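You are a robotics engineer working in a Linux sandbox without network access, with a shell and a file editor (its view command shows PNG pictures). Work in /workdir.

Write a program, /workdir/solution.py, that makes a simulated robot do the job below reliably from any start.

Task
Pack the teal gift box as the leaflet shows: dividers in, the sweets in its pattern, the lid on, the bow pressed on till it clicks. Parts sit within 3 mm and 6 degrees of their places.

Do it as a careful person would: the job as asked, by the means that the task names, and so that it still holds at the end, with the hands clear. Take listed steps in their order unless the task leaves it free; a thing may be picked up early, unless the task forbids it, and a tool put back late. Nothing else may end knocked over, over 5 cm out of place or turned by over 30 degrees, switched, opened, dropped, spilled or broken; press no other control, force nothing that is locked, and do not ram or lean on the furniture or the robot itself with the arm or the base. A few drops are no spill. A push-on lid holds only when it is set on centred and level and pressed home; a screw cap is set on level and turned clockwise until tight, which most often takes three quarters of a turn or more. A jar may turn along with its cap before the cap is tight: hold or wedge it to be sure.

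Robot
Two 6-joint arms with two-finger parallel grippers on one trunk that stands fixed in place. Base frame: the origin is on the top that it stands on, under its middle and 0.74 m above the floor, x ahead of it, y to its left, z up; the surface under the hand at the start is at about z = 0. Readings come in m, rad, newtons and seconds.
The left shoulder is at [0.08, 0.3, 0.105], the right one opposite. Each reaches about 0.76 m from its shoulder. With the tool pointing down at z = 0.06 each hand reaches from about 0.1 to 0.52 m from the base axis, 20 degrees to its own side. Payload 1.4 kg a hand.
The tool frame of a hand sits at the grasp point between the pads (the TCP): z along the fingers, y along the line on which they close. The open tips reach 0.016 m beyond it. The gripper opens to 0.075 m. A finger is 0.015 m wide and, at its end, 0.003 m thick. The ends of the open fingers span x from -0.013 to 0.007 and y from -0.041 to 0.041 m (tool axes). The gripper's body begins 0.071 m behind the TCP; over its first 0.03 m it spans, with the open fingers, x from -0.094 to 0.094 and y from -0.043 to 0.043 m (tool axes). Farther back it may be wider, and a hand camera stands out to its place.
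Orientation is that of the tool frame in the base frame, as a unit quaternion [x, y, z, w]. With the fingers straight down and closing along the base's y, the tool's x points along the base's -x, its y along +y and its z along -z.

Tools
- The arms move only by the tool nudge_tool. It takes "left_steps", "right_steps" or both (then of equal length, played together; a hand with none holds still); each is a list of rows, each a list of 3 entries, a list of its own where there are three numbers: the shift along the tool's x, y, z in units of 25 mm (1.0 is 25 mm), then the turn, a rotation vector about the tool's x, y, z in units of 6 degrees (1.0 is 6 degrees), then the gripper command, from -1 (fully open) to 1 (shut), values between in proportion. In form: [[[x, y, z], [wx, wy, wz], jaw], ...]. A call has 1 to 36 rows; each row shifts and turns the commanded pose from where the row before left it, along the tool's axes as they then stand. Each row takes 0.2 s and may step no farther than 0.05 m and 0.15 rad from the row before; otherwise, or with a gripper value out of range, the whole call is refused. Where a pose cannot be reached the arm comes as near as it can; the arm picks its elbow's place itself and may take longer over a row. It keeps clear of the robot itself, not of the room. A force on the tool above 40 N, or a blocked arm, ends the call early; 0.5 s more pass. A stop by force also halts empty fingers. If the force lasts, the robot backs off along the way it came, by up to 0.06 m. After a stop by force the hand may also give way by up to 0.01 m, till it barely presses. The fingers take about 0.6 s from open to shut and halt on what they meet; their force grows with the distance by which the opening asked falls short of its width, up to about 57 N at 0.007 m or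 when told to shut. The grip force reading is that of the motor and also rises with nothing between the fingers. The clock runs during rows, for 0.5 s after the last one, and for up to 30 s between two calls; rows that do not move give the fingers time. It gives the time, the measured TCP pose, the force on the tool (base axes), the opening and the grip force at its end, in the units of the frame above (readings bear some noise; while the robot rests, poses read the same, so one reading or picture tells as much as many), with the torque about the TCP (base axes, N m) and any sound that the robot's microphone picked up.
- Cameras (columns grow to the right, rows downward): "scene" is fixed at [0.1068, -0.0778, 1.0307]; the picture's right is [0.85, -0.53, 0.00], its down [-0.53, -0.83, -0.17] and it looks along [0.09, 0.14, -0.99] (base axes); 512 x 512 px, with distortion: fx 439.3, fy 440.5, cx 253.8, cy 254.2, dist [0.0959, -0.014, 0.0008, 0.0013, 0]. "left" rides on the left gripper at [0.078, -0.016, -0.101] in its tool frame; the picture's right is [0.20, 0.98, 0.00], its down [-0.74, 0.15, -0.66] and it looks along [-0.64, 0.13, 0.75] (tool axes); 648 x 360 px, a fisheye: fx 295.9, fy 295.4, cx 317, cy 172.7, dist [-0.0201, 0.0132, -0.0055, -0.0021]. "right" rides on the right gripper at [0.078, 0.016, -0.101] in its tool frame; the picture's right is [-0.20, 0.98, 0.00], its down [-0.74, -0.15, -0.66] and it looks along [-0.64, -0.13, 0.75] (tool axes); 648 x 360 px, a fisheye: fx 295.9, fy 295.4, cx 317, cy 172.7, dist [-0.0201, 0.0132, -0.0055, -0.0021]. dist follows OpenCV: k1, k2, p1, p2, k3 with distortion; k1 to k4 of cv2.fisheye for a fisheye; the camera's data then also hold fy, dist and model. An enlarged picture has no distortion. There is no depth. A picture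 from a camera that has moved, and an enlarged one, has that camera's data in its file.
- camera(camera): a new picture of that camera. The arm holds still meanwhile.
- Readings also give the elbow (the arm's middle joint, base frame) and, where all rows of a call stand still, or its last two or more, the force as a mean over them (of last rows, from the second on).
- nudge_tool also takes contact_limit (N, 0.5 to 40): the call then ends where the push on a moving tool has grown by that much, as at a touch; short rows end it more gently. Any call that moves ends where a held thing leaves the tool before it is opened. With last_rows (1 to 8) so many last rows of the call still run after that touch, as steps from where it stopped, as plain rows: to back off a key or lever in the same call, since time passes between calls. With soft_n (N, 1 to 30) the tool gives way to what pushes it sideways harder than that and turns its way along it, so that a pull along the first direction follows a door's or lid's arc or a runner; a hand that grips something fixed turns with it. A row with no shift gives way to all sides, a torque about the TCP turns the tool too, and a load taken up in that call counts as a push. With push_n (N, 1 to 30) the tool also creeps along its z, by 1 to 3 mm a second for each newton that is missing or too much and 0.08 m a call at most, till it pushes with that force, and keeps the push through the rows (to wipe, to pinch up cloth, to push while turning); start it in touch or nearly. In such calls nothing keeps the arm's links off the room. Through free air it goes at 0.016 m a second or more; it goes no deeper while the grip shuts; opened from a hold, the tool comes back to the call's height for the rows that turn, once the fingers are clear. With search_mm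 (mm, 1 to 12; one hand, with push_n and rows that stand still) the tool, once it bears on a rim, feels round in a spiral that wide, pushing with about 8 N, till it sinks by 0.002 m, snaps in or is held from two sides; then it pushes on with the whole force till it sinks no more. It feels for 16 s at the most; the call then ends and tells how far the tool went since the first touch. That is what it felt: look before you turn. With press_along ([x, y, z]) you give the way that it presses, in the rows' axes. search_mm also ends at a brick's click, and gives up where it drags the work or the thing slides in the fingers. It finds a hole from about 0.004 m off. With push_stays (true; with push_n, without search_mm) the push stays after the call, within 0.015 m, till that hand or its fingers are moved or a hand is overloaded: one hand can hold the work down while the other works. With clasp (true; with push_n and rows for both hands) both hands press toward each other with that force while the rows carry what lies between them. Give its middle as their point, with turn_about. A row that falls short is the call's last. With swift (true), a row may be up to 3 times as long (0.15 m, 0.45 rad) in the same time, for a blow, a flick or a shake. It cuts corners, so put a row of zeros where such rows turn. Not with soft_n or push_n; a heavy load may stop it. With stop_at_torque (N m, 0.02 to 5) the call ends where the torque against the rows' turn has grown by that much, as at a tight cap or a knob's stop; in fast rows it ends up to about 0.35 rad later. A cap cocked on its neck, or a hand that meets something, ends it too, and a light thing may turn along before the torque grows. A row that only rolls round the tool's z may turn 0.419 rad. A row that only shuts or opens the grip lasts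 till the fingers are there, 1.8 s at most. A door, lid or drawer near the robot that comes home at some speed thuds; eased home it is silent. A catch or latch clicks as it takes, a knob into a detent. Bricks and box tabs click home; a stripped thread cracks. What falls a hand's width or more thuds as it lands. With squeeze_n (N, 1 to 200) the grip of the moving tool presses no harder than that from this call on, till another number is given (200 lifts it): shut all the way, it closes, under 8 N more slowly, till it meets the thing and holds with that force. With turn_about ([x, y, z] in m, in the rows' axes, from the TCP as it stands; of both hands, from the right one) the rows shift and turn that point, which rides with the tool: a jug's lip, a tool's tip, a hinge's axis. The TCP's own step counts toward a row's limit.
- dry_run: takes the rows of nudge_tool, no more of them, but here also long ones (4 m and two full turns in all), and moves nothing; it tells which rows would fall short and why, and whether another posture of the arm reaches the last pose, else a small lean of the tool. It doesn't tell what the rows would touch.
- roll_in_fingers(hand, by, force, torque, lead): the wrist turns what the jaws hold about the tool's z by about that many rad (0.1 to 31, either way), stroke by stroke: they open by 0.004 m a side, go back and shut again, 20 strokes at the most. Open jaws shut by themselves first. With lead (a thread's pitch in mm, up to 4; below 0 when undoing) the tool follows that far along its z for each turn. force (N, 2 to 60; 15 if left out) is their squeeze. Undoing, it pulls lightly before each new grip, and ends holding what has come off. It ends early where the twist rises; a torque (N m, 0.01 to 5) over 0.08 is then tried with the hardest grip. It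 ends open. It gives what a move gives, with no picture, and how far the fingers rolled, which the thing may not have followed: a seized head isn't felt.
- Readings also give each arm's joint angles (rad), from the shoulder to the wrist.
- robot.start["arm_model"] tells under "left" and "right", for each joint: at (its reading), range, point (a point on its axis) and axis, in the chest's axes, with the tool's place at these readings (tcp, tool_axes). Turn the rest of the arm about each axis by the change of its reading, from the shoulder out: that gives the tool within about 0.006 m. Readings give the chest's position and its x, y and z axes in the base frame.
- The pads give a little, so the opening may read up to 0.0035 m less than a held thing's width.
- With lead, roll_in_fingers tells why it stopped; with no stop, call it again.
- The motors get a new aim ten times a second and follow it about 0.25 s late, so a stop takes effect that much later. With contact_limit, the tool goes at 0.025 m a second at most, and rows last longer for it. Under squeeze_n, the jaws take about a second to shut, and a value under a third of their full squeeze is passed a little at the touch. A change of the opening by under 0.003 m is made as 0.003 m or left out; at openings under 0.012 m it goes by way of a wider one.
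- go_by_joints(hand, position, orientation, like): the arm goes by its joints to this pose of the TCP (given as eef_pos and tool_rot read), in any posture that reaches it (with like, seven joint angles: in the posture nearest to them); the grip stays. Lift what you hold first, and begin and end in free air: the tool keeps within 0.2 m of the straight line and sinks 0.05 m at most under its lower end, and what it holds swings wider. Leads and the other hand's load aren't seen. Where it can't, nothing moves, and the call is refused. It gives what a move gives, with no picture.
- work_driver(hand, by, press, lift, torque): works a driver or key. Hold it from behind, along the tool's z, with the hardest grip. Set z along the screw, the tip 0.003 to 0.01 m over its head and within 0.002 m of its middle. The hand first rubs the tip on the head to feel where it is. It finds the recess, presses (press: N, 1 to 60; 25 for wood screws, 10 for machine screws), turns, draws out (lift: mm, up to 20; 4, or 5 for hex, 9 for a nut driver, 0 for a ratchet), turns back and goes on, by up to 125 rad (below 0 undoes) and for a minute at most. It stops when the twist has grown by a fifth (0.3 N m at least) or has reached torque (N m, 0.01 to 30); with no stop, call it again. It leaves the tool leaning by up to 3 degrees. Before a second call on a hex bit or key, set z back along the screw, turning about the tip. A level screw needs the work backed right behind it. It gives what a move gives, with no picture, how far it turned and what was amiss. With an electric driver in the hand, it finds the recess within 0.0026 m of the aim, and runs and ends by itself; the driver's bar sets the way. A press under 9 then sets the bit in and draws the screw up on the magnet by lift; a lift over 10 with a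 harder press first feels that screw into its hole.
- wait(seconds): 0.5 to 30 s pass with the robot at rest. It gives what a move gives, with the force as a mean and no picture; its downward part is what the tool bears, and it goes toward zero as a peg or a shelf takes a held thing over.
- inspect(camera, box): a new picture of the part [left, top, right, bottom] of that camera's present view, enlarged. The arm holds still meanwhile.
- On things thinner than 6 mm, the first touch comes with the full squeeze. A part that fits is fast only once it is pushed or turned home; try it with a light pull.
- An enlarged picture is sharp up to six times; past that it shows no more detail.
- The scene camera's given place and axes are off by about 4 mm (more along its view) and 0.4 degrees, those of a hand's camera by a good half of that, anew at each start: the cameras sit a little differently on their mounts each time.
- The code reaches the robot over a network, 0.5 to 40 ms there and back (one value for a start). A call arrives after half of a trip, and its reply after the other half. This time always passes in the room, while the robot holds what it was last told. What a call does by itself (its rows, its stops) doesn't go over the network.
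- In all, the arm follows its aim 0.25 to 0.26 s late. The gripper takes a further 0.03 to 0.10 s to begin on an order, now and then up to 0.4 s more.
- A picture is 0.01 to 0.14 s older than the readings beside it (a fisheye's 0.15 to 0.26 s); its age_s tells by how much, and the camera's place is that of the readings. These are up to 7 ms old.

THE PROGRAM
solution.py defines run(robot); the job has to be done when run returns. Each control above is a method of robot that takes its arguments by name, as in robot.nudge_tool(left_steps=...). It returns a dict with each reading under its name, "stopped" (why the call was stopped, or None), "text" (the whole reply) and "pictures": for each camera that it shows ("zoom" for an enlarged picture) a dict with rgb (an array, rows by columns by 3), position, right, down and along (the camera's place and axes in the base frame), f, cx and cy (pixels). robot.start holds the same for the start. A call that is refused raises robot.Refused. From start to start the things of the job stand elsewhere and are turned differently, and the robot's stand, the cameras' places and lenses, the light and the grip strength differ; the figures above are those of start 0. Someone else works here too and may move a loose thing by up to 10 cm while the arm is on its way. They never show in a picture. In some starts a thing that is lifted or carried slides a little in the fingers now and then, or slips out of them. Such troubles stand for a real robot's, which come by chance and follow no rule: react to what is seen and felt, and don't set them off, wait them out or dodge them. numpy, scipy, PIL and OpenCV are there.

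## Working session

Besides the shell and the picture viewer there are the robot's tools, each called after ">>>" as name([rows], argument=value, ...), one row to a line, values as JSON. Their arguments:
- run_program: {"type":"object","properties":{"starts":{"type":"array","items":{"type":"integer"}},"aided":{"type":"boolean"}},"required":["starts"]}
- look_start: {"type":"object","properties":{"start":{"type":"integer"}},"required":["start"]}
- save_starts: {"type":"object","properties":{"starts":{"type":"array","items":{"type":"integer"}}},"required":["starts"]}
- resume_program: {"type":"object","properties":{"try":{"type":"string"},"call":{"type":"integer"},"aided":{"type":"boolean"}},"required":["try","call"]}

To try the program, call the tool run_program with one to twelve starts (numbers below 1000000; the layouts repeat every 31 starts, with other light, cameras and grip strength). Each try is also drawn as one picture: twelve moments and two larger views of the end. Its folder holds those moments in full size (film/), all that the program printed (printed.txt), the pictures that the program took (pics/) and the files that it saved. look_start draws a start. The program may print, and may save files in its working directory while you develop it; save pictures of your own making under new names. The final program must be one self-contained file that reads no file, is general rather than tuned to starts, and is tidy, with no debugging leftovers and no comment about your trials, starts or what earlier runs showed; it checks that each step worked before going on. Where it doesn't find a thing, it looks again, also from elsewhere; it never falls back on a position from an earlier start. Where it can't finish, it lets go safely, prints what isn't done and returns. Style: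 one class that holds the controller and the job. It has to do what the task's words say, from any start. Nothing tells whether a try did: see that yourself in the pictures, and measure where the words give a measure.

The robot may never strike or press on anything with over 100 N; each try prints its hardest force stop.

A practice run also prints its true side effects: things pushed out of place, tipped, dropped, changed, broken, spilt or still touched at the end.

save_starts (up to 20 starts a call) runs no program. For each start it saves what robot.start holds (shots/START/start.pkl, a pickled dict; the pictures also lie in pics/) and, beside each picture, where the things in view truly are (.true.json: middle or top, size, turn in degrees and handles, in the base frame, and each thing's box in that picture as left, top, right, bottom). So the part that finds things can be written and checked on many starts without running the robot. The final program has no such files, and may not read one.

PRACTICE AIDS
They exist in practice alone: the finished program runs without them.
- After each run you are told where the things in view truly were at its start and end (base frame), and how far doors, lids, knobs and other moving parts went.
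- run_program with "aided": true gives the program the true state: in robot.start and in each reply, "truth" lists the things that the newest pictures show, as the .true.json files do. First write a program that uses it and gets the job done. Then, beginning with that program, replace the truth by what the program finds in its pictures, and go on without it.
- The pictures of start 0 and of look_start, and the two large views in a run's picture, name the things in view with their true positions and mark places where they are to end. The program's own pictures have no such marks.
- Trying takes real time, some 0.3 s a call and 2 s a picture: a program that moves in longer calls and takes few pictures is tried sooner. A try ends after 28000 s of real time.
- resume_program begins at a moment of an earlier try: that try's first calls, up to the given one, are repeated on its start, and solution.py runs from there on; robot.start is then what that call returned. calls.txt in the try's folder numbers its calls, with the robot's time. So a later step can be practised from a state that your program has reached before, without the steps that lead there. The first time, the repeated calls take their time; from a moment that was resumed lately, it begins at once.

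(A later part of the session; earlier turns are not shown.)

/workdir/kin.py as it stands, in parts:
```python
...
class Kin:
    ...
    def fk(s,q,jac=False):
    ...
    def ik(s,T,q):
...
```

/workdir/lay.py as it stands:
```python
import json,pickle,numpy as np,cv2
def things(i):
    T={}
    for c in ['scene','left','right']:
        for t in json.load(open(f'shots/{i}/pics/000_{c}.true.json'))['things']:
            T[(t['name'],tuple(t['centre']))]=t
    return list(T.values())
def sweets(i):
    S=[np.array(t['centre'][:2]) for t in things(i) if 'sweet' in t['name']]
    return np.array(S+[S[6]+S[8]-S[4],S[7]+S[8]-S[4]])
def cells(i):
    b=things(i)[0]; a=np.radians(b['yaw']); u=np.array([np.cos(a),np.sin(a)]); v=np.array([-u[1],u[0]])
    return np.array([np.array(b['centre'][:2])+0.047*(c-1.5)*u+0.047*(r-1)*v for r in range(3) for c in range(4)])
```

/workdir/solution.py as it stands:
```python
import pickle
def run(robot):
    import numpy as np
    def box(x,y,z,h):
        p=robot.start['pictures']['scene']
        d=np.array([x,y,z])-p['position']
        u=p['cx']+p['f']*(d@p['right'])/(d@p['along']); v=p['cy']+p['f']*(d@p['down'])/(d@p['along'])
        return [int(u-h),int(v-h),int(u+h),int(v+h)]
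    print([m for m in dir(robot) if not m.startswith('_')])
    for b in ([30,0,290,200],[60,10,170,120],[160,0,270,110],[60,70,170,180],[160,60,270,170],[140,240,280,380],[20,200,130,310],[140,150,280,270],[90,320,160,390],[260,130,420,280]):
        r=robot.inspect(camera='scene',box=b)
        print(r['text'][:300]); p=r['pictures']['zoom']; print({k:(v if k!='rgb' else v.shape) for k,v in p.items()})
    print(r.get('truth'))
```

```bash
cd /workdir; cat > exlib.py <<'E'
import numpy as np, pickle, time
from scipy.spatial.transform import Rotation as Rot
np.set_printoptions(precision=2,suppress=True,linewidth=170)
def pose(p,R):
    T=np.eye(4);T[:3,:3]=R;T[:3,3]=p;return T
def down(x,y,z,yaw=0,tilt=0):
    return pose([x,y,z],Rot.from_euler('ZY',[yaw,-tilt],degrees=True).as_matrix()@np.diag([-1.,1,-1]))
def diff(A,B):
    return np.r_[(A[:3,3]-B[:3,3])*1e3,np.degrees(Rot.from_matrix(A[:3,:3]@B[:3,:3].T).as_rotvec())]
class X:
    def __init__(s,robot):
        s.robot=robot;s.r=robot.start;s.cmd={h:s.read(h) for h in('left','right')};s.jaw={'left':-1,'right':-1};s.log=[]
    def read(s,h): return pose(s.r[h+'_eef_pos'],Rot.from_quat(s.r[h+'_tool_rot']).as_matrix())
    def rows(s,h,T,n=None,step=0.03,hold=0):
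        A=s.cmd[h];rv=Rot.from_matrix(A[:3,:3].T@T[:3,:3]).as_rotvec();d=T[:3,3]-A[:3,3]
        n=n or max(1,int(np.ceil(max(np.linalg.norm(d)/step,np.linalg.norm(rv)/0.14))))
        rows=[];R=A[:3,:3]
        for i in range(n):
            rows.append([list(R.T@d/n/0.025),list(np.degrees(rv/n)/6),s.jaw[h]]);R=R@Rot.from_rotvec(rv/n).as_matrix()
        return rows+[[[0,0,0],[0,0,0],s.jaw[h]]]*hold
    def go(s,h,T,n=None,step=0.03,hold=0,tag='',**k):
        t0=time.time()
        s.r=s.robot.nudge_tool(**{h+'_steps':s.rows(h,T,n,step,hold)},**k);s.cmd[h]=T.copy()
        print(tag,h[0],'t%.1f'%s.r['t'],'cmd',T[:3,3]*1e3,'err',diff(s.read(h),T),'F',s.r[h+'_force'],'op',s.r[h+'_opening'],s.r[h+'_grip_force'],s.r['stopped'],'%.1fs'%(time.time()-t0))
        s.log.append(('go',h,T,{a:b for a,b in s.r.items() if a!='pictures'}))
        return s.r
    def pic(s,c,box=None,tag=''):
        t0=time.time()
        r=s.robot.inspect(camera=c,box=box) if box else s.robot.camera(camera=c)
        p=r['pictures']['zoom' if box else c]
        s.log.append(('pic',c,p,{a:b for a,b in s.r.items() if a!='pictures'},box,tag,r.get('truth')))
        print('pic',c,box,p['rgb'].shape,'%.1fs'%(time.time()-t0))
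        return p
    def save(s): pickle.dump((s.robot.start.get('arm_model'),s.log),open('log.pkl','wb'))
E
cat > e1.py <<'E'
def run(robot):
    x=X(robot)
    x.go('left',x.cmd['left'],n=1); print(x.r.keys(),x.r['text'],x.r.get('pictures',{}).keys())
    x.go('left',x.cmd['left'],n=3)
    x.go('left',x.cmd['left'],n=3)
    x.go('left',down(.26,.07,.12,12),hold=2)
    x.go('left',x.cmd['left'],n=3)
    x.pic('left'); x.pic('left',[144,0,504,360]); x.pic('left',[200,0,440,120]);x.pic('left',[500,100,620,220])
    x.go('left',down(.22,.07,.06,12),hold=2)
    x.pic('left');x.pic('left',[144,0,504,360]);x.pic('left',[200,150,440,290])
    for ax in range(3):
        for d in [1]*6+[-1]*8+[1]*2:
            T=x.cmd['left'].copy();T[ax,3]+=d*1e-3;x.go('left',T,n=1,hold=1,tag='ax%d'%ax)
    for d in [.5]*5+[-.5]*7:
        T=x.cmd['left'].copy();T[:3,:3]=Rot.from_euler('z',d,degrees=True).as_matrix()@T[:3,:3];x.go('left',T,n=1,hold=1,tag='rz')
    x.go('left',down(.24,.07,.06,-78),hold=2)
    x.pic('left');x.pic('left',[144,0,504,360])
    x.jaw['left']=1;x.go('left',x.cmd['left'],n=4)
    x.pic('left');x.pic('left',[264,90,384,210])
    x.save()
E
cat exlib.py e1.py > solution.py
```

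```text
(no output)
```

>>> run_program(starts=[2])

```text
start 2: the program ran to its end; ended at 71 s after 79 calls; force stops 0; side effects: none; picture: runs/004_start2/film.png
truly, at the start (base frame, m): teal gift box middle [0.213, 0.071, 0.013], turned -168.0 degrees; long divider middle [0.32, 0.321, 0.017], turned -87.0 degrees; long divider middle [0.355, 0.323, 0.017], turned -87.0 degrees; short divider middle [0.39, 0.325, 0.017], turned -87.0 degrees; short divider middle [0.424, 0.327, 0.017], turned -87.0 degrees; short divider middle [0.459, 0.329, 0.017], turned -87.0 degrees; chocolate sweet middle [0.314, -0.169, 0.019], turned -80.0 degrees; chocolate sweet middle [0.324, -0.228, 0.019], turned -43.0 degrees; chocolate sweet middle [0.335, -0.287, 0.019], turned -6.0 degrees; chocolate sweet middle [0.345, -0.346, 0.019], turned 31.0 degrees; coconut sweet middle [0.373, -0.159, 0.019], turned -43.0 degrees; coconut sweet middle [0.384, -0.218, 0.019], turned -6.0 degrees; coconut sweet middle [0.394, -0.277, 0.019], turned 31.0 degrees; coconut sweet middle [0.404, -0.336, 0.019], turned 68.0 degrees; pink sweet middle [0.432, -0.148, 0.019], turned -6.0 degrees; pink sweet middle [0.443, -0.208, 0.019], turned 31.0 degrees
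truly, at the end (base frame, m): teal gift box middle [0.213, 0.071, 0.013], turned -168.0 degrees; long divider middle [0.32, 0.321, 0.017], turned -87.0 degrees; long divider middle [0.355, 0.323, 0.017], turned -87.0 degrees; short divider middle [0.39, 0.325, 0.017], turned -87.0 degrees; short divider middle [0.424, 0.327, 0.017], turned -87.0 degrees; short divider middle [0.459, 0.329, 0.017], turned -87.0 degrees; chocolate sweet middle [0.314, -0.169, 0.019], turned -80.0 degrees; chocolate sweet middle [0.324, -0.228, 0.019], turned -43.0 degrees; chocolate sweet middle [0.335, -0.287, 0.019], turned -6.0 degrees; chocolate sweet middle [0.345, -0.346, 0.019], turned 31.0 degrees; coconut sweet middle [0.373, -0.159, 0.019], turned -43.0 degrees; coconut sweet middle [0.384, -0.218, 0.019], turned -6.0 degrees; coconut sweet middle [0.394, -0.277, 0.019], turned 31.0 degrees; coconut sweet middle [0.404, -0.336, 0.019], turned 68.0 degrees; pink sweet middle [0.432, -0.148, 0.019], turned -6.0 degrees; pink sweet middle [0.443, -0.208, 0.019], turned 31.0 degrees
.1 None 0.6s
ax2 l t49.4 cmd [220.  70.  61.] err [-0.1   0.6   0.8  -0.04  0.34  0.06] F [0.5, -0.3, 0.5] op 0.075 0.0 None 0.6s
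ax2 l t50.3 cmd [220.  70.  60.] err [ 0.4  -0.1   1.9  -0.14  0.22  0.06] F [0.9, -0.6, 0.3] op 0.075 0.0 None 0.6s
ax2 l t51.2 cmd [220.  70.  59.] err [ 0.5  -0.4   2.2  -0.25  0.2   0.06] F [1.0, -1.1, 0.3] op 0.075 0.0 None 0.6s
ax2 l t52.2 cmd [220.  70.  58.] err [ 1.1  -0.7   3.   -0.24  0.09  0.17] F [1.8, -0.5, 1.9] op 0.075 0.1 None 1.2s
ax2 l t53.1 cmd [220.  70.  59.] err [ 0.9  -0.7   2.1  -0.24  0.09  0.06] F [1.6, -1.0, 1.0] op 0.075 0.0 None 0.5s
ax2 l t54.1 cmd [220.  70.  60.] err [ 0.8  -0.6   1.1  -0.24  0.09  0.06] F [-0.5, -0.5, 1.0] op 0.075 0.1 None 0.5s
rz l t55.0 cmd [220.  70.  60.] err [ 0.8  -0.8   1.   -0.23 -0.02  0.02] F [1.4, -0.2, 1.3] op 0.075 0.1 None 0.5s
rz l t56.0 cmd [220.  70.  60.] err [ 1.3  -0.5   1.1  -0.35  0.07 -0.37] F [0.7, -0.6, 0.0] op 0.075 0.0 None 0.5s
rz l t56.9 cmd [220.  70.  60.] err [ 1.6  -1.    1.1  -0.23 -0.03  0.05] F [3.0, -3.4, 1.2] op 0.075 0.0 None 0.5s
rz l t57.8 cmd [220.  70.  60.] err [ 1.3  -0.8   0.7  -0.11 -0.01 -0.33] F [1.4, -2.0, 1.4] op 0.075 0.1 None 1.2s
rz l t58.8 cmd [220.  70.  60.] err [ 0.5  -0.4   0.   -0.01  0.11 -0.49] F [2.0, -0.9, 0.4] op 0.075 0.0 None 0.5s
rz l t59.7 cmd [220.  70.  60.] err [ 0.3  -0.5  -0.1  -0.01  0.11 -0.11] F [0.9, -1.6, 0.3] op 0.075 0.1 None 0.5s
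rz l t60.7 cmd [220.  70.  60.] err [ 0.4  -0.1  -0.1  -0.01  0.11  0.05] F [0.8, 0.0, 1.2] op 0.075 0.0 None 0.6s
rz l t61.6 cmd [220.  70.  60.] err [ 0.2  -0.1  -0.1  -0.01  0.11  0.44] F [-0.7, 0.5, -1.2] op 0.075 0.0 None 0.6s
rz l t62.5 cmd [220.  70.  60.] err [ 0.    0.4   0.2  -0.01  0.11  0.24] F [-1.1, 1.0, -0.6] op 0.075 0.0 None 0.6s
rz l t63.5 cmd [220.  70.  60.] err [-0.1   0.8   0.2  -0.01  0.11  0.29] F [-0.7, 0.6, -0.1] op 0.075 0.1 None 1.2s
rz l t64.4 cmd [220.  70.  60.] err [ 0.    0.8   0.2  -0.01  0.11  0.79] F [-0.7, 0.7, -0.7] op 0.075 0.1 None 0.7s
rz l t65.4 cmd [220.  70.  60.] err [-0.4   0.8   0.2  -0.01  0.11  0.71] F [-0.7, 1.1, -0.7] op 0.075 0.1 None 0.6s
 l t68.7 cmd [240.  70.  60.] err [ 1.6   0.5   0.6  -0.14 -0.18  0.66] F [-0.5, 0.2, 0.6] op 0.075 0.1 None 2.0s
pic left None (360, 648, 3) 1.7s
pic left [144, 0, 504, 360] (648, 648, 3) 1.1s
 l t70.5 cmd [240.  70.  60.] err [ 1.6   0.4   0.7  -0.06 -0.25  0.34] F [1.6, 0.9, -0.4] op 0.0 43.4 None 0.9s
pic left None (360, 648, 3) 1.3s
pic left [264, 90, 384, 210] (648, 648, 3) 0.9s
```

```bash
cd /workdir; ls runs/004_start2 runs/004_start2/pics | tr '\n' ' '; grep -v '^rz' runs/004_start2/printed.txt | cut -c1-140| head -86; python3 -c "
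import cv2,glob,numpy as np
fs=sorted(glob.glob('runs/004_start2/pics/0*.png'))[3:]
ims=[cv2.imread(f) for f in fs]
def fit(i):
    o=np.zeros((648,648,3),np.uint8); o[:i.shape[0],:i.shape[1]]=i[:648,:648]; return o
ims=[fit(i) for i in ims]
cv2.imwrite('v/a.jpg',np.vstack([np.hstack(ims[0:3]),np.hstack(ims[3:6])]))
cv2.imwrite('v/b.jpg',np.vstack([np.hstack([ims[6],ims[8]]),np.hstack(ims[9:11])]))
"
```

```text
runs/004_start2: calls.txt film film.png log.pkl pics printed.txt solution.py  runs/004_start2/pics: 000_left.json 000_left.png 000_right.json 000_right.png 000_scene.json 000_scene.png 007_left.json 007_left.png 008_zoom.json 008_zoom.png 009_zoom.json 009_zoom.png 010_zoom.json 010_zoom.png 012_left.json 012_left.png 013_zoom.json 013_zoom.png 014_zoom.json 014_zoom.png 087_left.json 087_left.png 088_zoom.json 088_zoom.png 090_left.json 090_left.png 091_zoom.json 091_zoom.png  l t0.8 cmd [396.7 295.1 112.5] err [ 0.1 -0.3 -0.1  0.   0.   0. ] F [0.7, -0.1, 0.9] op 0.075 0.0 None 0.5s
dict_keys(['stopped', 'text', 't', 'left_eef_pos', 'left_tool_rot', 'left_force', 'left_mean force', 'left_wrist_torque', 'left_opening', 'l
left_eef_pos: [0.3968, 0.2948, 0.1124]
left_tool_rot: [0.0, 1.0, -0.003, -0.009]
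left_force: [0.7, -0.1, 0.9]
left_mean force: [0.15, 0.16, 0.24]
left_wrist_torque: [0.01, -0.01, 0.0]
left_opening: 0.075
left_grip_force: 0.0
left_joint angles: [0.01, 0.442, 0.0, 1.337, 1.381, 1.564, 0.01]
left_elbow: [0.1928, 0.2989, 0.3439]
right_eef_pos: [0.3978, -0.2948, 0.1187]
right_tool_rot: [0.001, 1.0, 0.004, -0.014]
right_force: [0.0, -0.2, 0.0]
right_mean force: [-0.02, 0.15, 0.59]
right_wrist_torque: [0.0, 0.0, 0.0]
right_opening: 0.075
right_grip_force: 0.0
right_joint angles: [0.01, 0.459, 0.0, 1.29, 1.422, 1.564, 0.012]
right_elbow: [0.1971, -0.299, 0.3419]
left joints allow a turn about the tool's z of: [2.094, -2.094]
chest position: [0.0001, -0.0, 0.105]
chest axes: [[1.0, 0.0, 0.0], [0.0, 1.0, 0.0], [0.0, 0.0, 1.0]] dict_keys([])
 l t1.9 cmd [396.7 295.1 112.5] err [ 0.1 -0.3 -0.1  0.   0.   0. ] F [-1.1, 0.4, -0.4] op 0.075 0.0 None 0.7s
 l t3.0 cmd [396.7 295.1 112.5] err [ 0.1 -0.3 -0.1  0.   0.   0. ] F [-0.4, 0.8, 0.0] op 0.075 0.0 None 0.6s
 l t5.8 cmd [260.  70. 120.] err [ 0.2   3.   -2.1   0.07  0.47 -0.07] F [-0.8, 2.0, -0.6] op 0.075 0.1 None 1.5s
 l t6.9 cmd [260.  70. 120.] err [ 0.2   2.9  -2.1   0.08  0.35 -0.07] F [0.0, 1.9, -1.6] op 0.075 0.0 None 1.2s
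pic left None (360, 648, 3) 1.5s
pic left [144, 0, 504, 360] (648, 648, 3) 1.1s
pic left [200, 0, 440, 120] (648, 648, 3) 0.9s
pic left [500, 100, 620, 220] (648, 648, 3) 0.7s
 l t8.7 cmd [220.  70.  60.] err [ 0.9  -0.3   0.    0.18  0.48 -0.07] F [2.8, -1.8, 1.2] op 0.075 0.1 None 0.8s
pic left None (360, 648, 3) 0.9s
pic left [144, 0, 504, 360] (648, 648, 3) 0.9s
pic left [200, 150, 440, 290] (648, 648, 3) 0.8s
ax0 l t9.7 cmd [221.  70.  60.] err [ 0.3  -0.6  -0.3   0.07  0.47  0.06] F [1.1, -0.8, 0.5] op 0.075 0.1 None 0.5s
ax0 l t10.7 cmd [222.  70.  60.] err [-0.2  -0.2  -0.4   0.07  0.47  0.17] F [2.0, -1.9, 0.2] op 0.075 0.0 None 0.5s
ax0 l t11.6 cmd [223.  70.  60.] err [-1.    0.1  -0.3   0.07  0.47  0.17] F [0.1, -0.9, -0.2] op 0.075 0.0 None 0.5s
ax0 l t12.6 cmd [224.  70.  60.] err [-1.7   0.3  -0.3   0.07  0.47  0.29] F [-1.7, 0.2, -0.7] op 0.075 0.0 None 0.9s
ax0 l t13.5 cmd [225.  70.  60.] err [-2.6   0.4  -0.3   0.07  0.47  0.29] F [-0.8, 0.6, -0.7] op 0.075 0.0 None 0.5s
ax0 l t14.4 cmd [226.  70.  60.] err [-3.7   0.3  -0.2   0.05  0.58  0.17] F [-1.6, 1.2, -0.1] op 0.075 0.0 None 0.5s
ax0 l t15.4 cmd [225.  70.  60.] err [-2.7   0.3  -0.2   0.07  0.47  0.17] F [-0.5, 0.8, -0.8] op 0.075 0.1 None 0.5s
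ax0 l t16.3 cmd [224.  70.  60.] err [-1.8   0.2  -0.2   0.07  0.47  0.17] F [-0.1, 0.7, -0.3] op 0.075 0.1 None 0.6s
ax0 l t17.3 cmd [223.  70.  60.] err [-1.1   0.   -0.1   0.07  0.47  0.06] F [0.9, -1.6, 0.4] op 0.075 0.1 None 0.5s
ax0 l t18.2 cmd [222.  70.  60.] err [-0.5  -0.1  -0.2   0.07  0.47  0.05] F [0.3, -2.1, 1.4] op 0.075 0.1 None 1.1s
ax0 l t19.2 cmd [221.  70.  60.] err [ 0.3  -0.2  -0.2   0.07  0.47  0.05] F [2.2, -1.0, 0.9] op 0.075 0.1 None 0.5s
ax0 l t20.1 cmd [220.  70.  60.] err [ 0.5   0.   -0.4   0.17  0.59  0.05] F [2.5, -2.3, 0.3] op 0.075 0.0 None 0.5s
ax0 l t21.1 cmd [219.  70.  60.] err [ 1.4   0.   -0.3   0.05  0.58  0.05] F [2.4, -3.0, -0.6] op 0.075 0.0 None 0.5s
ax0 l t22.0 cmd [218.  70.  60.] err [ 1.5   0.7  -1.3   0.28  0.61 -0.07] F [2.9, -2.0, 0.4] op 0.075 0.0 None 0.5s
ax0 l t22.9 cmd [219.  70.  60.] err [ 0.4   0.7  -1.3   0.28  0.61 -0.07] F [2.7, -2.8, 0.5] op 0.075 0.2 None 0.5s
ax0 l t23.9 cmd [220.  70.  60.] err [-0.3   1.   -1.3   0.28  0.61  0.06] F [2.1, -1.8, 0.7] op 0.075 0.1 None 1.1s
ax1 l t24.8 cmd [220.  71.  60.] err [-0.3  -0.   -1.4   0.28  0.61  0.06] F [1.6, -0.7, -0.3] op 0.075 0.1 None 0.5s
ax1 l t25.8 cmd [220.  72.  60.] err [-0.3  -0.3  -1.2   0.28  0.61  0.06] F [1.6, -3.1, 0.0] op 0.075 0.0 None 0.5s
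ax1 l t26.7 cmd [220.  73.  60.] err [ 0.   -0.8  -1.2   0.28  0.61  0.17] F [1.5, -3.5, 0.7] op 0.075 0.0 None 0.5s
ax1 l t27.7 cmd [220.  74.  60.] err [-0.6  -0.8  -1.3   0.28  0.61  0.17] F [2.9, -3.3, 0.5] op 0.075 0.1 None 0.5s
ax1 l t28.6 cmd [220.  75.  60.] err [-0.8  -0.8  -1.2   0.28  0.61  0.17] F [2.4, -3.6, 0.0] op 0.075 0.0 None 0.5s
ax1 l t29.5 cmd [220.  76.  60.] err [-0.8  -1.7  -1.3   0.28  0.61  0.17] F [2.7, -3.2, 0.2] op 0.075 0.0 None 1.1s
ax1 l t30.5 cmd [220.  75.  60.] err [-0.9  -0.8  -1.3   0.28  0.61  0.17] F [2.3, -3.3, 1.0] op 0.075 0.1 None 0.5s
ax1 l t31.4 cmd [220.  74.  60.] err [-1.2   0.1  -1.3   0.28  0.61  0.17] F [1.6, -1.5, -0.6] op 0.075 0.0 None 0.5s
ax1 l t32.4 cmd [220.  73.  60.] err [-1.3   1.   -1.3   0.38  0.73  0.17] F [-0.5, 0.0, -0.7] op 0.075 0.0 None 0.6s
ax1 l t33.3 cmd [220.  72.  60.] err [-1.7   1.8  -1.    0.28  0.61  0.17] F [-0.3, -0.6, -0.9] op 0.075 0.1 None 0.6s
ax1 l t34.3 cmd [220.  71.  60.] err [-2.    2.   -1.3   0.28  0.61  0.06] F [0.6, 1.5, -0.7] op 0.075 0.2 None 0.6s
ax1 l t35.2 cmd [220.  70.  60.] err [-2.1   2.8  -1.3   0.28  0.61  0.06] F [-1.4, 1.9, -0.2] op 0.075 0.1 None 1.1s
ax1 l t36.1 cmd [220.  69.  60.] err [-2.2   3.6  -1.3   0.28  0.61  0.06] F [-2.5, 3.6, -2.0] op 0.075 0.1 None 0.5s
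ax1 l t37.1 cmd [220.  68.  60.] err [-1.2   2.8  -0.3   0.07  0.47  0.06] F [-1.8, 3.8, -0.8] op 0.075 0.1 None 0.5s
ax1 l t38.0 cmd [220.  69.  60.] err [-1.2   1.7  -0.2  -0.05  0.46  0.06] F [-0.6, 1.4, -1.2] op 0.075 0.1 None 0.5s
ax1 l t39.0 cmd [220.  70.  60.] err [-1.    0.8  -0.2  -0.05  0.46  0.17] F [-0.7, 1.1, -0.2] op 0.075 0.1 None 0.5s
ax2 l t39.9 cmd [220.  70.  61.] err [-1.    1.   -1.1  -0.05  0.46  0.17] F [-1.3, 1.4, -1.3] op 0.075 0.2 None 0.6s
ax2 l t40.9 cmd [220.  70.  62.] err [-1.    1.   -2.    0.07  0.47  0.17] F [-1.0, 1.3, -1.9] op 0.075 0.0 None 1.2s
ax2 l t41.8 cmd [220.  70.  63.] err [-1.1   1.1  -2.5   0.07  0.47  0.17] F [-0.5, 1.5, -0.9] op 0.075 0.0 None 0.6s
ax2 l t42.8 cmd [220.  70.  64.] err [-1.3   1.   -3.4   0.07  0.47  0.17] F [-0.5, 2.3, -2.2] op 0.075 0.0 None 0.6s
ax2 l t43.7 cmd [220.  70.  65.] err [-1.7   1.5  -4.    0.17  0.59  0.17] F [-1.3, 1.1, -2.8] op 0.075 0.1 None 0.6s
ax2 l t44.6 cmd [220.  70.  66.] err [-1.2   1.3  -3.7   0.17  0.59  0.17] F [-1.4, 1.9, -2.5] op 0.075 0.0 None 0.5s
ax2 l t45.6 cmd [220.  70.  65.] err [-1.1   1.2  -2.8   0.17  0.59  0.17] F [-1.3, 1.0, -1.7] op 0.075 0.1 None 0.5s
ax2 l t46.5 cmd [220.  70.  64.] err [-1.1   1.   -1.8   0.07  0.47  0.17] F [-1.2, 0.1, -1.6] op 0.075 0.0 None 1.3s
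ax2 l t47.5 cmd [220.  70.  63.] err [-0.9   0.9  -0.8   0.07  0.47  0.17] F [0.7, 1.0, 0.8] op 0.075 0.0 None 0.6s
ax2 l t48.4 cmd [220.  70.  62.] err [-0.7   0.8   0.1   0.07  0.47  0.17] F [0.1, 0.4, -0.9] op 0.075 0.1 None 0.6s
ax2 l t49.4 cmd [220.  70.  61.] err [-0.1   0.6   0.8  -0.04  0.34  0.06] F [0.5, -0.3, 0.5] op 0.075 0.0 None 0.6s
ax2 l t50.3 cmd [220.  70.  60.] err [ 0.4  -0.1   1.9  -0.14  0.22  0.06] F [0.9, -0.6, 0.3] op 0.075 0.0 None 0.6s
ax2 l t51.2 cmd [220.  70.  59.] err [ 0.5  -0.4   2.2  -0.25  0.2   0.06] F [1.0, -1.1, 0.3] op 0.075 0.0 None 0.6s
ax2 l t52.2 cmd [220.  70.  58.] err [ 1.1  -0.7   3.   -0.24  0.09  0.17] F [1.8, -0.5, 1.9] op 0.075 0.1 None 1.2s
ax2 l t53.1 cmd [220.  70.  59.] err [ 0.9  -0.7   2.1  -0.24  0.09  0.06] F [1.6, -1.0, 1.0] op 0.075 0.0 None 0.5s
ax2 l t54.1 cmd [220.  70.  60.] err [ 0.8  -0.6   1.1  -0.24  0.09  0.06] F [-0.5, -0.5, 1.0] op 0.075 0.1 None 0.5s
 l t68.7 cmd [240.  70.  60.] err [ 1.6   0.5   0.6  -0.14 -0.18  0.66] F [-0.5, 0.2, 0.6] op 0.075 0.1 None 2.0s
pic left None (360, 648, 3) 1.7s
pic left [144, 0, 504, 360] (648, 648, 3) 1.1s
```

View /workdir/v/a.jpg

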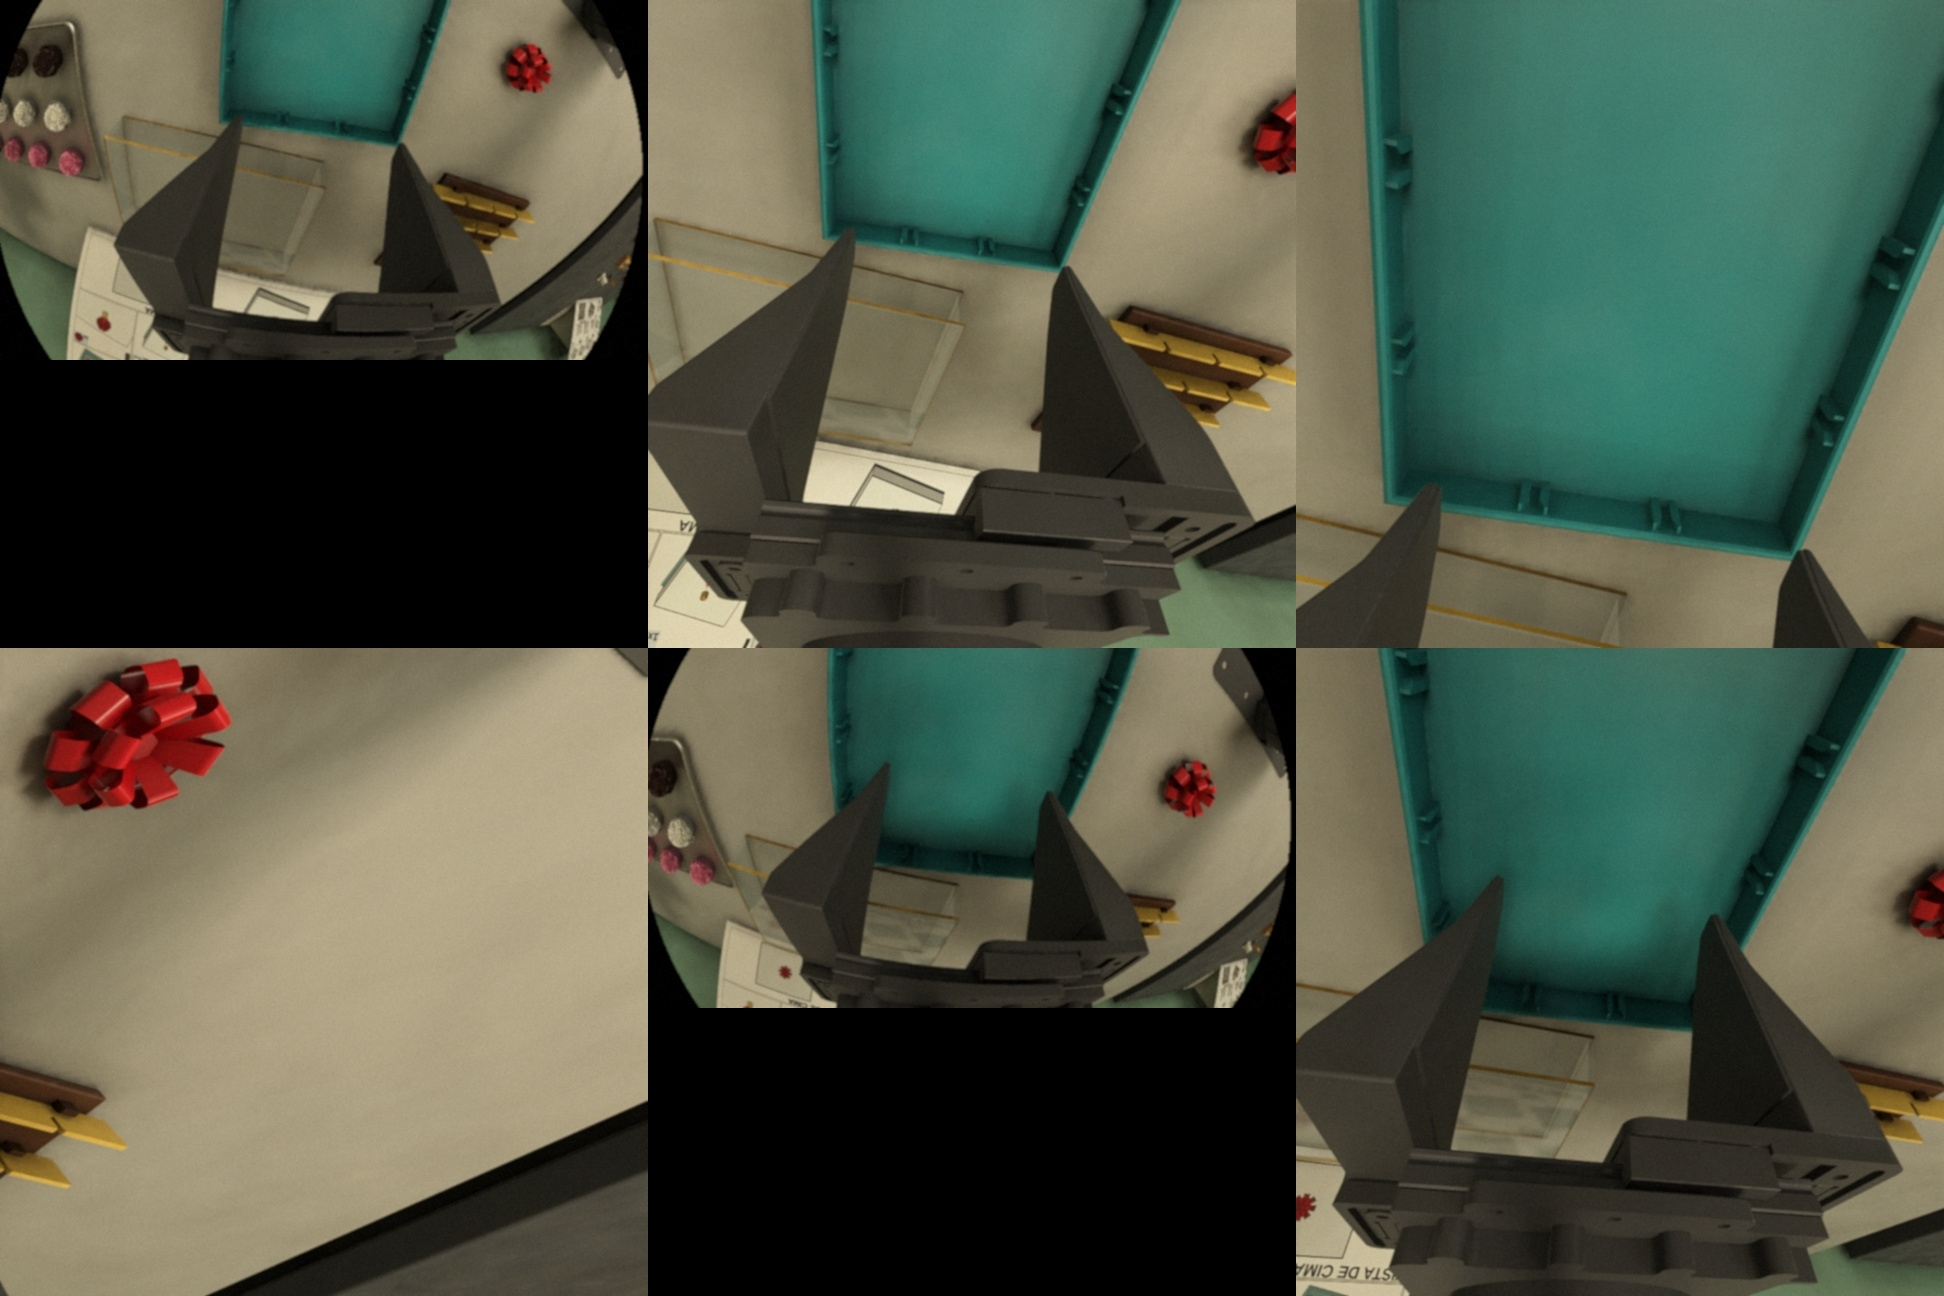

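View /workdir/v/b.jpg

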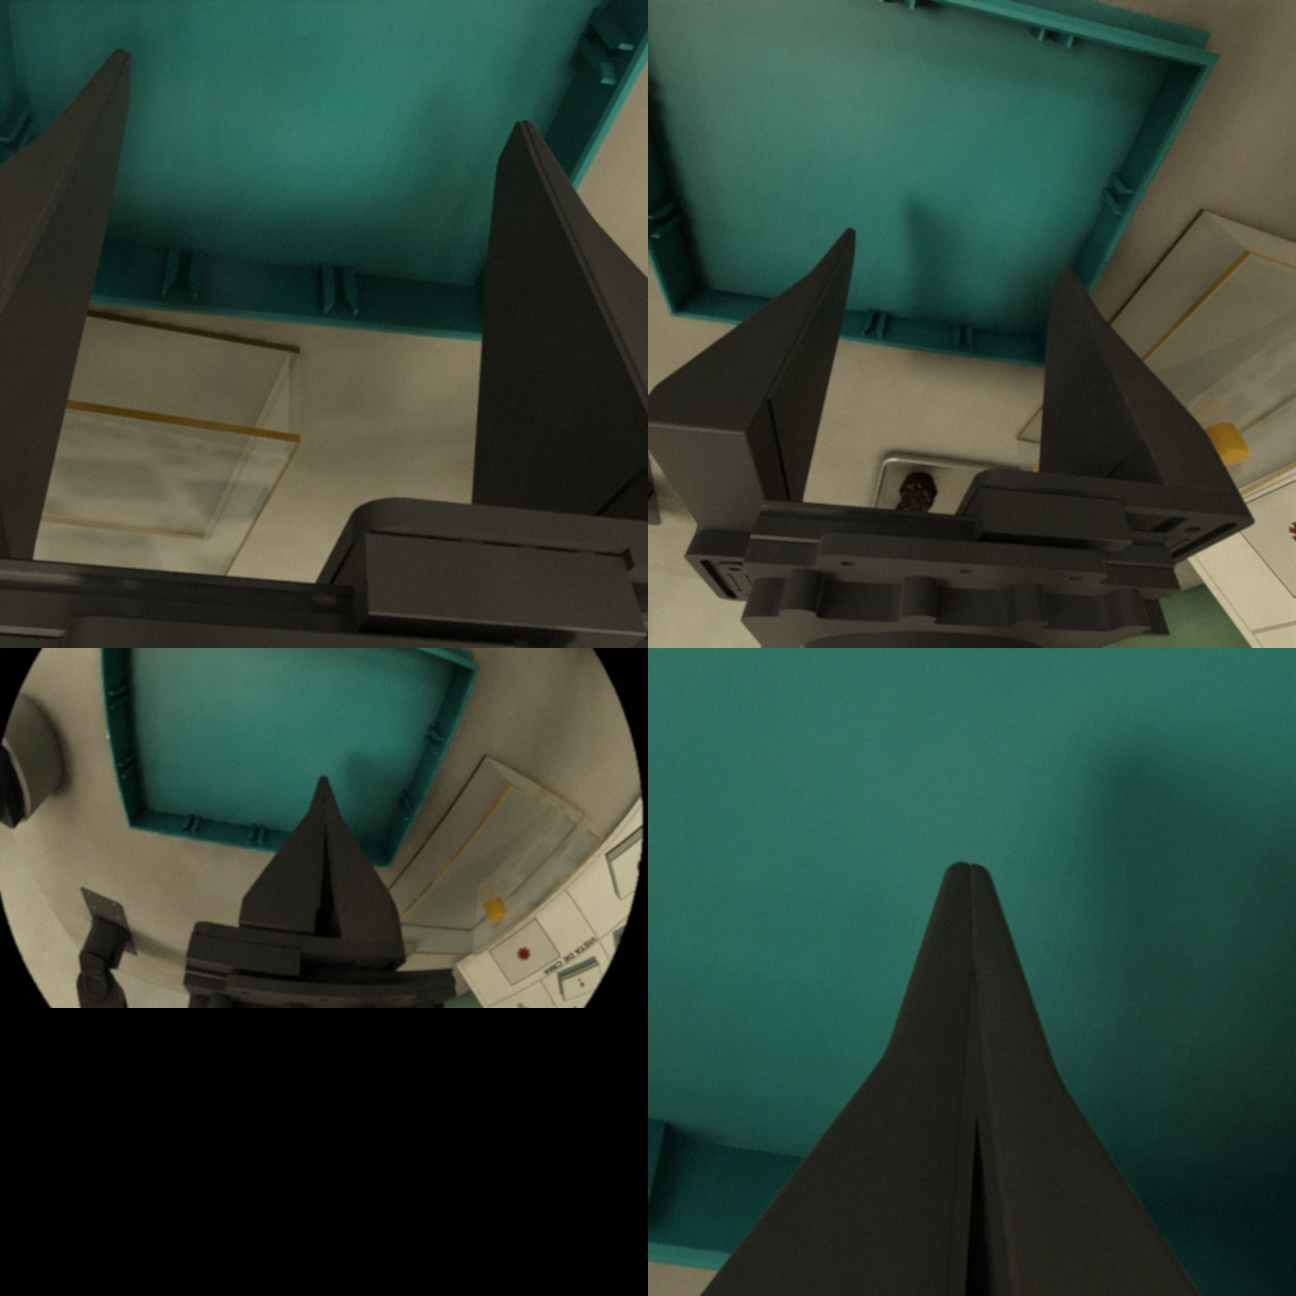

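```bash
cd /workdir; python3 -c "
from kin import *
np.set_printoptions(precision=1,suppress=True,linewidth=170)
am,log=pickle.load(open('runs/004_start2/log.pkl','rb'))
k=Kin(am['left'],np.array([0,0,.105]))
n=0
for e in log:
    if e[0]=='pic':
        p=e[2]; print(e[4],p['f'],p['cx'],p['cy'],p['along'].tolist(),p.get('age_s'))
    else:
        n+=1
        q=np.array(e[3]['left_joint angles'])[J]
        qc,_=k.ik(e[2],q); T=k.fk(q)
        if n<56: print('q',q*1e3,'q-qc',(q-qc)*1e3,'fk-read',(T[:3,3]-e[3]['left_eef_pos'])*1e3)
print(list(log[0][3].keys()))
"

```

```text
q [  10.  442. 1337. 1381. 1564.   10.] q-qc [-0.1 -0.1  0.9 -0.3 -0.7 -0.1] fk-read [-0.2  0.2 -0.1]
q [  10.  442. 1337. 1381. 1564.   10.] q-qc [-0.1 -0.1  0.9 -0.3 -0.7 -0.1] fk-read [-0.2  0.2 -0.1]
q [  10.  442. 1337. 1381. 1564.   10.] q-qc [-0.1 -0.1  0.9 -0.3 -0.7 -0.1] fk-read [-0.2  0.2 -0.1]
q [ 728.  213. 1618. 1316. 1567.  937.] q-qc [ -9.5  -1.4  10.6  -3.8  -3.9 -10. ] fk-read [ 0.2 -0.   0.1]
q [ 728.  213. 1618. 1316. 1567.  937.] q-qc [ -9.5  -1.4  10.6  -3.8  -3.9 -10. ] fk-read [0.2 0.1 0.1]
None 295.9 317.0 172.7 [0.5958, 0.2649, -0.7582] 0.165
[144, 0, 504, 360] 379.4 306.2 305.3 [0.5959, 0.2649, -0.7582] 0.172
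[200, 0, 440, 120] 652.2 314.5 617.1 [0.5959, 0.2649, -0.7582] 0.188
[500, 100, 620, 220] 607.1 -436.1 371.4 [0.5959, 0.2649, -0.7581] 0.182
q [ 824.  150. 1927. 1073. 1566. 1033.] q-qc [ -3.3  10.9 -10.5   8.   -4.9  -3.8] fk-read [-0.2 -0.1 -0.1]
None 295.9 317.0 172.7 [0.594, 0.2664, -0.7591] 0.193
[144, 0, 504, 360] 379.4 306.2 305.3 [0.594, 0.2664, -0.7591] 0.19
[200, 150, 440, 290] 706.5 314.5 193.8 [0.594, 0.2664, -0.7591] 0.173
q [ 822.  150. 1927. 1072. 1566. 1033.] q-qc [-2.9  8.4 -7.6  6.6 -4.9 -1.4] fk-read [0.  0.3 0.1]
q [ 820.  150. 1927. 1072. 1566. 1033.] q-qc [-2.4  5.9 -4.7  6.2 -4.9  1.1] fk-read [-0.   0.2  0.2]
q [ 820.  150. 1927. 1072. 1566. 1033.] q-qc [ 0.   3.4 -1.8  5.8 -4.9  3.5] fk-read [-0.2 -0.1  0.1]
q [ 819.  150. 1927. 1072. 1566. 1031.] q-qc [ 1.4  0.9  1.1  5.4 -4.9  3.9] fk-read [-0.3 -0.   0.1]
q [ 819.  150. 1927. 1072. 1566. 1031.] q-qc [ 3.8 -1.7  4.   5.  -4.9  6.3] fk-read [-0.4 -0.1  0.1]
q [ 817.  150. 1927. 1072. 1566. 1030.] q-qc [ 4.2 -4.2  7.   4.6 -4.9  7.7] fk-read [0.1 0.3 0. ]
q [ 817.  150. 1927. 1072. 1566. 1030.] q-qc [ 1.8 -1.7  4.   5.  -4.9  5.3] fk-read [0.1 0.3 0. ]
q [ 819.  150. 1927. 1072. 1566. 1030.] q-qc [ 1.4  0.9  1.1  5.4 -4.9  2.9] fk-read [-0.2  0.1  0. ]
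q [ 819.  150. 1927. 1072. 1566. 1031.] q-qc [-1.   3.4 -1.8  5.8 -4.9  1.5] fk-read [ 0.1  0.3 -0.1]
q [ 820.  150. 1927. 1072. 1566. 1031.] q-qc [-2.4  5.9 -4.7  6.2 -4.9 -0.9] fk-read [0.2 0.2 0. ]
q [ 822.  150. 1927. 1072. 1566. 1031.] q-qc [-2.9  8.4 -7.6  6.6 -4.9 -3.4] fk-read [-0. -0.  0.]
q [ 822.  150. 1929. 1072. 1566. 1031.] q-qc [-5.3 10.9 -8.5  7.  -4.9 -5.8] fk-read [ 0.4  0.2 -0.2]
q [ 824.  148. 1929. 1072. 1566. 1031.] q-qc [ -5.8  11.4 -11.3   7.3  -4.9  -8.3] fk-read [ 0.1 -0.2  0.2]
q [ 824.  147. 1936. 1070. 1566. 1033.] q-qc [-8.2 12.9 -7.2  5.7 -4.9 -8.8] fk-read [-0.1  0.3 -0.1]
q [ 824.  147. 1936. 1070. 1566. 1033.] q-qc [-5.8 10.4 -4.3  5.3 -4.9 -6.3] fk-read [-0.   0.3 -0.1]
q [ 822.  147. 1936. 1070. 1566. 1033.] q-qc [-5.3  7.9 -1.5  5.  -4.9 -3.8] fk-read [ 0.1  0.3 -0.1]
q [ 822.  147. 1936. 1070. 1566. 1033.] q-qc [-3.  10.6 -4.6  5.4 -4.9 -1.6] fk-read [0.1 0.3 0. ]
q [ 822.  145. 1937. 1070. 1566. 1033.] q-qc [-0.8 11.3 -6.7  5.8 -4.9  0.7] fk-read [-0.  -0.3  0.1]
q [ 820.  143. 1939. 1070. 1566. 1033.] q-qc [-0.5 12.  -7.8  6.2 -4.9  3. ] fk-read [-0.2 -0.1  0.2]
q [ 819.  141. 1943. 1070. 1566. 1031.] q-qc [ 0.8 12.7 -6.8  6.5 -4.9  3.3] fk-read [-0.2  0.  -0.1]
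q [ 817.  136. 1946. 1070. 1566. 1030.] q-qc [ 1.1 10.4 -6.9  6.9 -4.9  4.6] fk-read [-0.  -0.1  0.4]
q [ 817.  136. 1948. 1070. 1566. 1030.] q-qc [ 3.4 13.1 -8.   7.3 -4.9  6.9] fk-read [-0.4  0.2  0.1]
q [ 817.  136. 1948. 1070. 1566. 1030.] q-qc [ 1.1 10.4 -4.9  6.9 -4.9  4.6] fk-read [-0.3  0.3  0.1]
q [ 819.  136. 1948. 1070. 1566. 1030.] q-qc [ 0.8  7.7 -1.8  6.5 -4.9  2.3] fk-read [-0.5  0.1  0.1]
q [ 819.  138. 1946. 1070. 1566. 1030.] q-qc [-1.5  7.  -0.8  6.2 -4.9 -0. ] fk-read [-0.  -0.2  0. ]
q [ 820.  138. 1946. 1070. 1566. 1030.] q-qc [-2.8  4.3  2.3  5.8 -4.9 -2.3] fk-read [ 0.2 -0.1 -0.3]
q [ 822.  138. 1946. 1068. 1566. 1031.] q-qc [-3.   1.6  5.4  3.4 -4.9 -3.6] fk-read [ 0.3 -0.  -0. ]
q [ 824.  138. 1946. 1068. 1566. 1033.] q-qc [-3.3 -1.1  8.5  3.  -4.9 -3.8] fk-read [ 0.  -0.2 -0. ]
q [ 824.  138. 1946. 1068. 1566. 1033.] q-qc [-5.6 -3.8 11.6  2.6 -4.9 -6.1] fk-read [ 0.1 -0.  -0. ]
q [ 826.  140. 1941. 1068. 1566. 1035.] q-qc [-5.8 -4.6  9.8  2.1 -4.9 -6.3] fk-read [-0.4  0.3 -0.4]
q [ 826.  140. 1941. 1068. 1566. 1037.] q-qc [-3.6 -1.8  6.6  2.6 -4.9 -2.1] fk-read [-0.3  0.3 -0.5]
q [ 826.  138. 1941. 1068. 1566. 1037.] q-qc [-1.3 -1.1  3.5  3.  -4.9  0.2] fk-read [-0.5  0.1 -0. ]
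q [ 826.  138. 1939. 1070. 1566. 1035.] q-qc [-1.3 -0.1  4.5  1.  -4.9 -1.8] fk-read [-0.4 -0.1  0.4]
q [ 824.  138. 1939. 1070. 1566. 1035.] q-qc [-3.3  0.9  7.5 -2.9 -4.9 -1.8] fk-read [0.1 0.2 0.3]
q [ 824.  138. 1937. 1072. 1566. 1035.] q-qc [-3.3  1.8  8.5 -4.9 -4.9 -1.8] fk-read [0.2 0.  0.2]
q [ 826.  138. 1937. 1073. 1566. 1035.] q-qc [-1.3  2.8 11.5 -7.8 -4.9 -1.8] fk-read [-0.2  0.   0.2]
q [ 826.  138. 1936. 1077. 1566. 1035.] q-qc [-1.3  3.7 13.5 -7.8 -4.9 -1.8] fk-read [-0.2 -0.   0.1]
q [ 826.  138. 1930. 1082. 1566. 1035.] q-qc [-1.3  4.6 10.5 -6.8 -4.9 -1.8] fk-read [-0.3 -0.3  0.2]
q [ 824.  138. 1930. 1080. 1566. 1035.] q-qc [-3.3  3.7  7.5 -4.8 -4.9 -1.8] fk-read [ 0.4 -0.2  0.3]
q [ 826.  138. 1930. 1080. 1566. 1035.] q-qc [-1.3  2.8  4.5 -0.8 -4.9 -1.8] fk-read [-0.1 -0.3  0.3]
q [ 826.  138. 1930. 1079. 1566. 1035.] q-qc [-1.3  1.8  1.5  2.1 -4.9 -1.8] fk-read [-0.1 -0.4  0.2]
q [ 824.  138. 1930. 1079. 1566. 1035.] q-qc [-3.3  0.9 -1.5  6.1 -4.9 -1.8] fk-read [0.2 0.  0.3]
q [ 824.  138. 1930. 1075. 1566. 1035.] q-qc [-3.3 -0.1 -4.5  6.  -4.9 -1.8] fk-read [ 0.2 -0.5  0.6]
q [ 824.  138. 1930. 1072. 1566. 1035.] q-qc [-3.3 -1.1 -7.5  7.  -4.9 -1.8] fk-read [ 0.2 -0.3  0.4]
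q [ 824.  138. 1934. 1068. 1566. 1035.] q-qc [-3.3 -2.1 -6.4  6.9 -4.9 -1.8] fk-read [-0.1  0.2  0.1]
q [ 824.  138. 1934. 1065. 1566. 1035.] q-qc [-3.3 -3.2 -9.4  7.9 -4.9 -1.8] fk-read [-0.2 -0.1  0.2]
q [ 824.  138. 1934. 1065. 1566. 1035.] q-qc [-3.3 -2.1 -6.4  3.9 -4.9 -1.8] fk-read [ 0.  -0.1  0.1]
q [ 824.  138. 1934. 1066. 1566. 1035.] q-qc [-3.3 -1.1 -3.5  1.  -4.9 -1.8] fk-read [-0.1  0.   0.2]
q [ 826.  138. 1934. 1066. 1569. 1042.] q-qc [-0.7  0.1 -4.9  1.2 -1.9 -2.9] fk-read [-0.1 -0.1  0.2]
None 295.9 317.0 172.7 [0.2735, -0.5994, -0.7523] 0.176
[144, 0, 504, 360] 379.4 306.2 305.3 [0.2735, -0.5994, -0.7523] 0.183
None 295.9 317.0 172.7 [0.2703, -0.6004, -0.7526] 0.194
[264, 90, 384, 210] 1530.0 284.9 449.6 [0.2703, -0.6004, -0.7526] 0.168
['stopped', 'text', 't', 'left_eef_pos', 'left_tool_rot', 'left_force', 'left_mean force', 'left_wrist_torque', 'left_opening', 'left_grip_force', 'left_joint angles', 'left_elbow', 'right_eef_pos', 'right_tool_rot', 'right_force', 'right_mean force', 'right_wrist_torque', 'right_opening', 'right_grip_force', 'right_joint angles', 'right_elbow', "left joints allow a turn about the tool's z of", 'chest position', 'chest axes']
```

```bash
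cd /workdir
cat >> exlib.py <<'E'
def fish(p,P):
    d=np.array(P)-p['position'];x,y,z=d@p['right'],d@p['down'],d@p['along'];r=np.hypot(x,y);t=np.arctan2(r,z);k=p['dist']
    td=t*(1+k[0]*t**2+k[1]*t**4+k[2]*t**6+k[3]*t**8)
    return p['cx']+p['f']*td*x/r,p['cy']+p['fy']*td*y/r
def zbox(p,P,h):
    u,v=fish(p,P);u=min(max(u,h),648-h);v=min(max(v,h),360-h);return [int(u-h),int(v-h),int(u+h),int(v+h)]
E
cat > e2.py <<'E'
def run(robot):
    x=X(robot)
    def look(h,T,pts,hh=45,tag=''):
        x.go(h,T,hold=2); p=x.pic(h,tag=tag); x.pic(h,[144,0,504,360],tag=tag)
        for P in pts: x.pic(h,zbox(p,P,hh),tag=tag)
    a=np.radians(12);u=np.array([np.cos(a),np.sin(a),0]);v=np.array([-u[1],u[0],0]);c=np.array([.213,.071,0]);Z=np.array([0,0,1.])
    B=lambda i,j,k:c+u*i+v*j+Z*k
    look('left',down(*B(.11,-.0235,.065),12),[B(.092,-.0235,.015),B(.095,.07,.015)],tag='box')
    look('left',down(*B(.0,-.09,.065),-78),[B(0,-.07,.015),B(0.095,-.07,.015)],tag='box')
    x.go('left',down(.2,.15,.10,-30))
    look('left',down(*B(-.08,.0,.07),12,15),[B(-.1,0,.015),B(-.1,.075,.015)],tag='box')
    x.go('left',down(.22,.25,.12,0))
    look('left',down(.20,.24,.07,0),[[.16,.24,.015]],70,tag='bow')
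    look('left',down(.31,.26,.07,0,10),[[.32,.24,.017],[.32,.28,.017],[.39,.27,.017]],45,tag='rack')
    x.go('left',down(.36,.3,.1,0))
    look('left',down(.355,.25,.07,-87),[[.355,.235,.017],[.39,.26,.017],[.355,.3,.017]],45,tag='rack')
    x.go('left',down(.30,.25,.12,0))
    look('left',down(.42,.06,.11,-20,15),[[.42,.03,.04]],45,tag='lid')
    x.go('left',down(.30,.25,.12,0))
    x.go('right',down(.30,-.26,.12,0))
    look('right',down(.34,-.23,.07,0),[[.324,-.228,.02],[.384,-.218,.02]],45,tag='sweet')
    x.go('right',down(.28,-.23,.1,0,20))
    look('right',down(.30,-.23,.06,0,35),[[.324,-.228,.02],[.384,-.218,.02]],40,tag='sweet')
    x.save()
E
cat exlib.py e2.py > solution.py
cat > mont.py <<'E'
import sys,cv2,pickle,numpy as np,glob
def mont(ims,name,cols=3,size=640):
    def fit(i):
        s=size/max(i.shape[:2]); i=cv2.resize(i,None,fx=s,fy=s,interpolation=cv2.INTER_AREA if s<1 else cv2.INTER_CUBIC)
        o=np.zeros((size,size,3),np.uint8); o[:i.shape[0],:i.shape[1]]=i[:size,:size]; return o
    ims=[fit(i) for i in ims]
    while len(ims)%cols: ims.append(np.zeros_like(ims[0]))
    cv2.imwrite(f'/workdir/v/{name}.jpg',np.vstack([np.hstack(ims[k:k+cols]) for k in range(0,len(ims),cols)]),[1,92])
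def bright(i,g=0.7): return (255*(i/255.)**g).astype(np.uint8)
E
```

```text
(no output)
```

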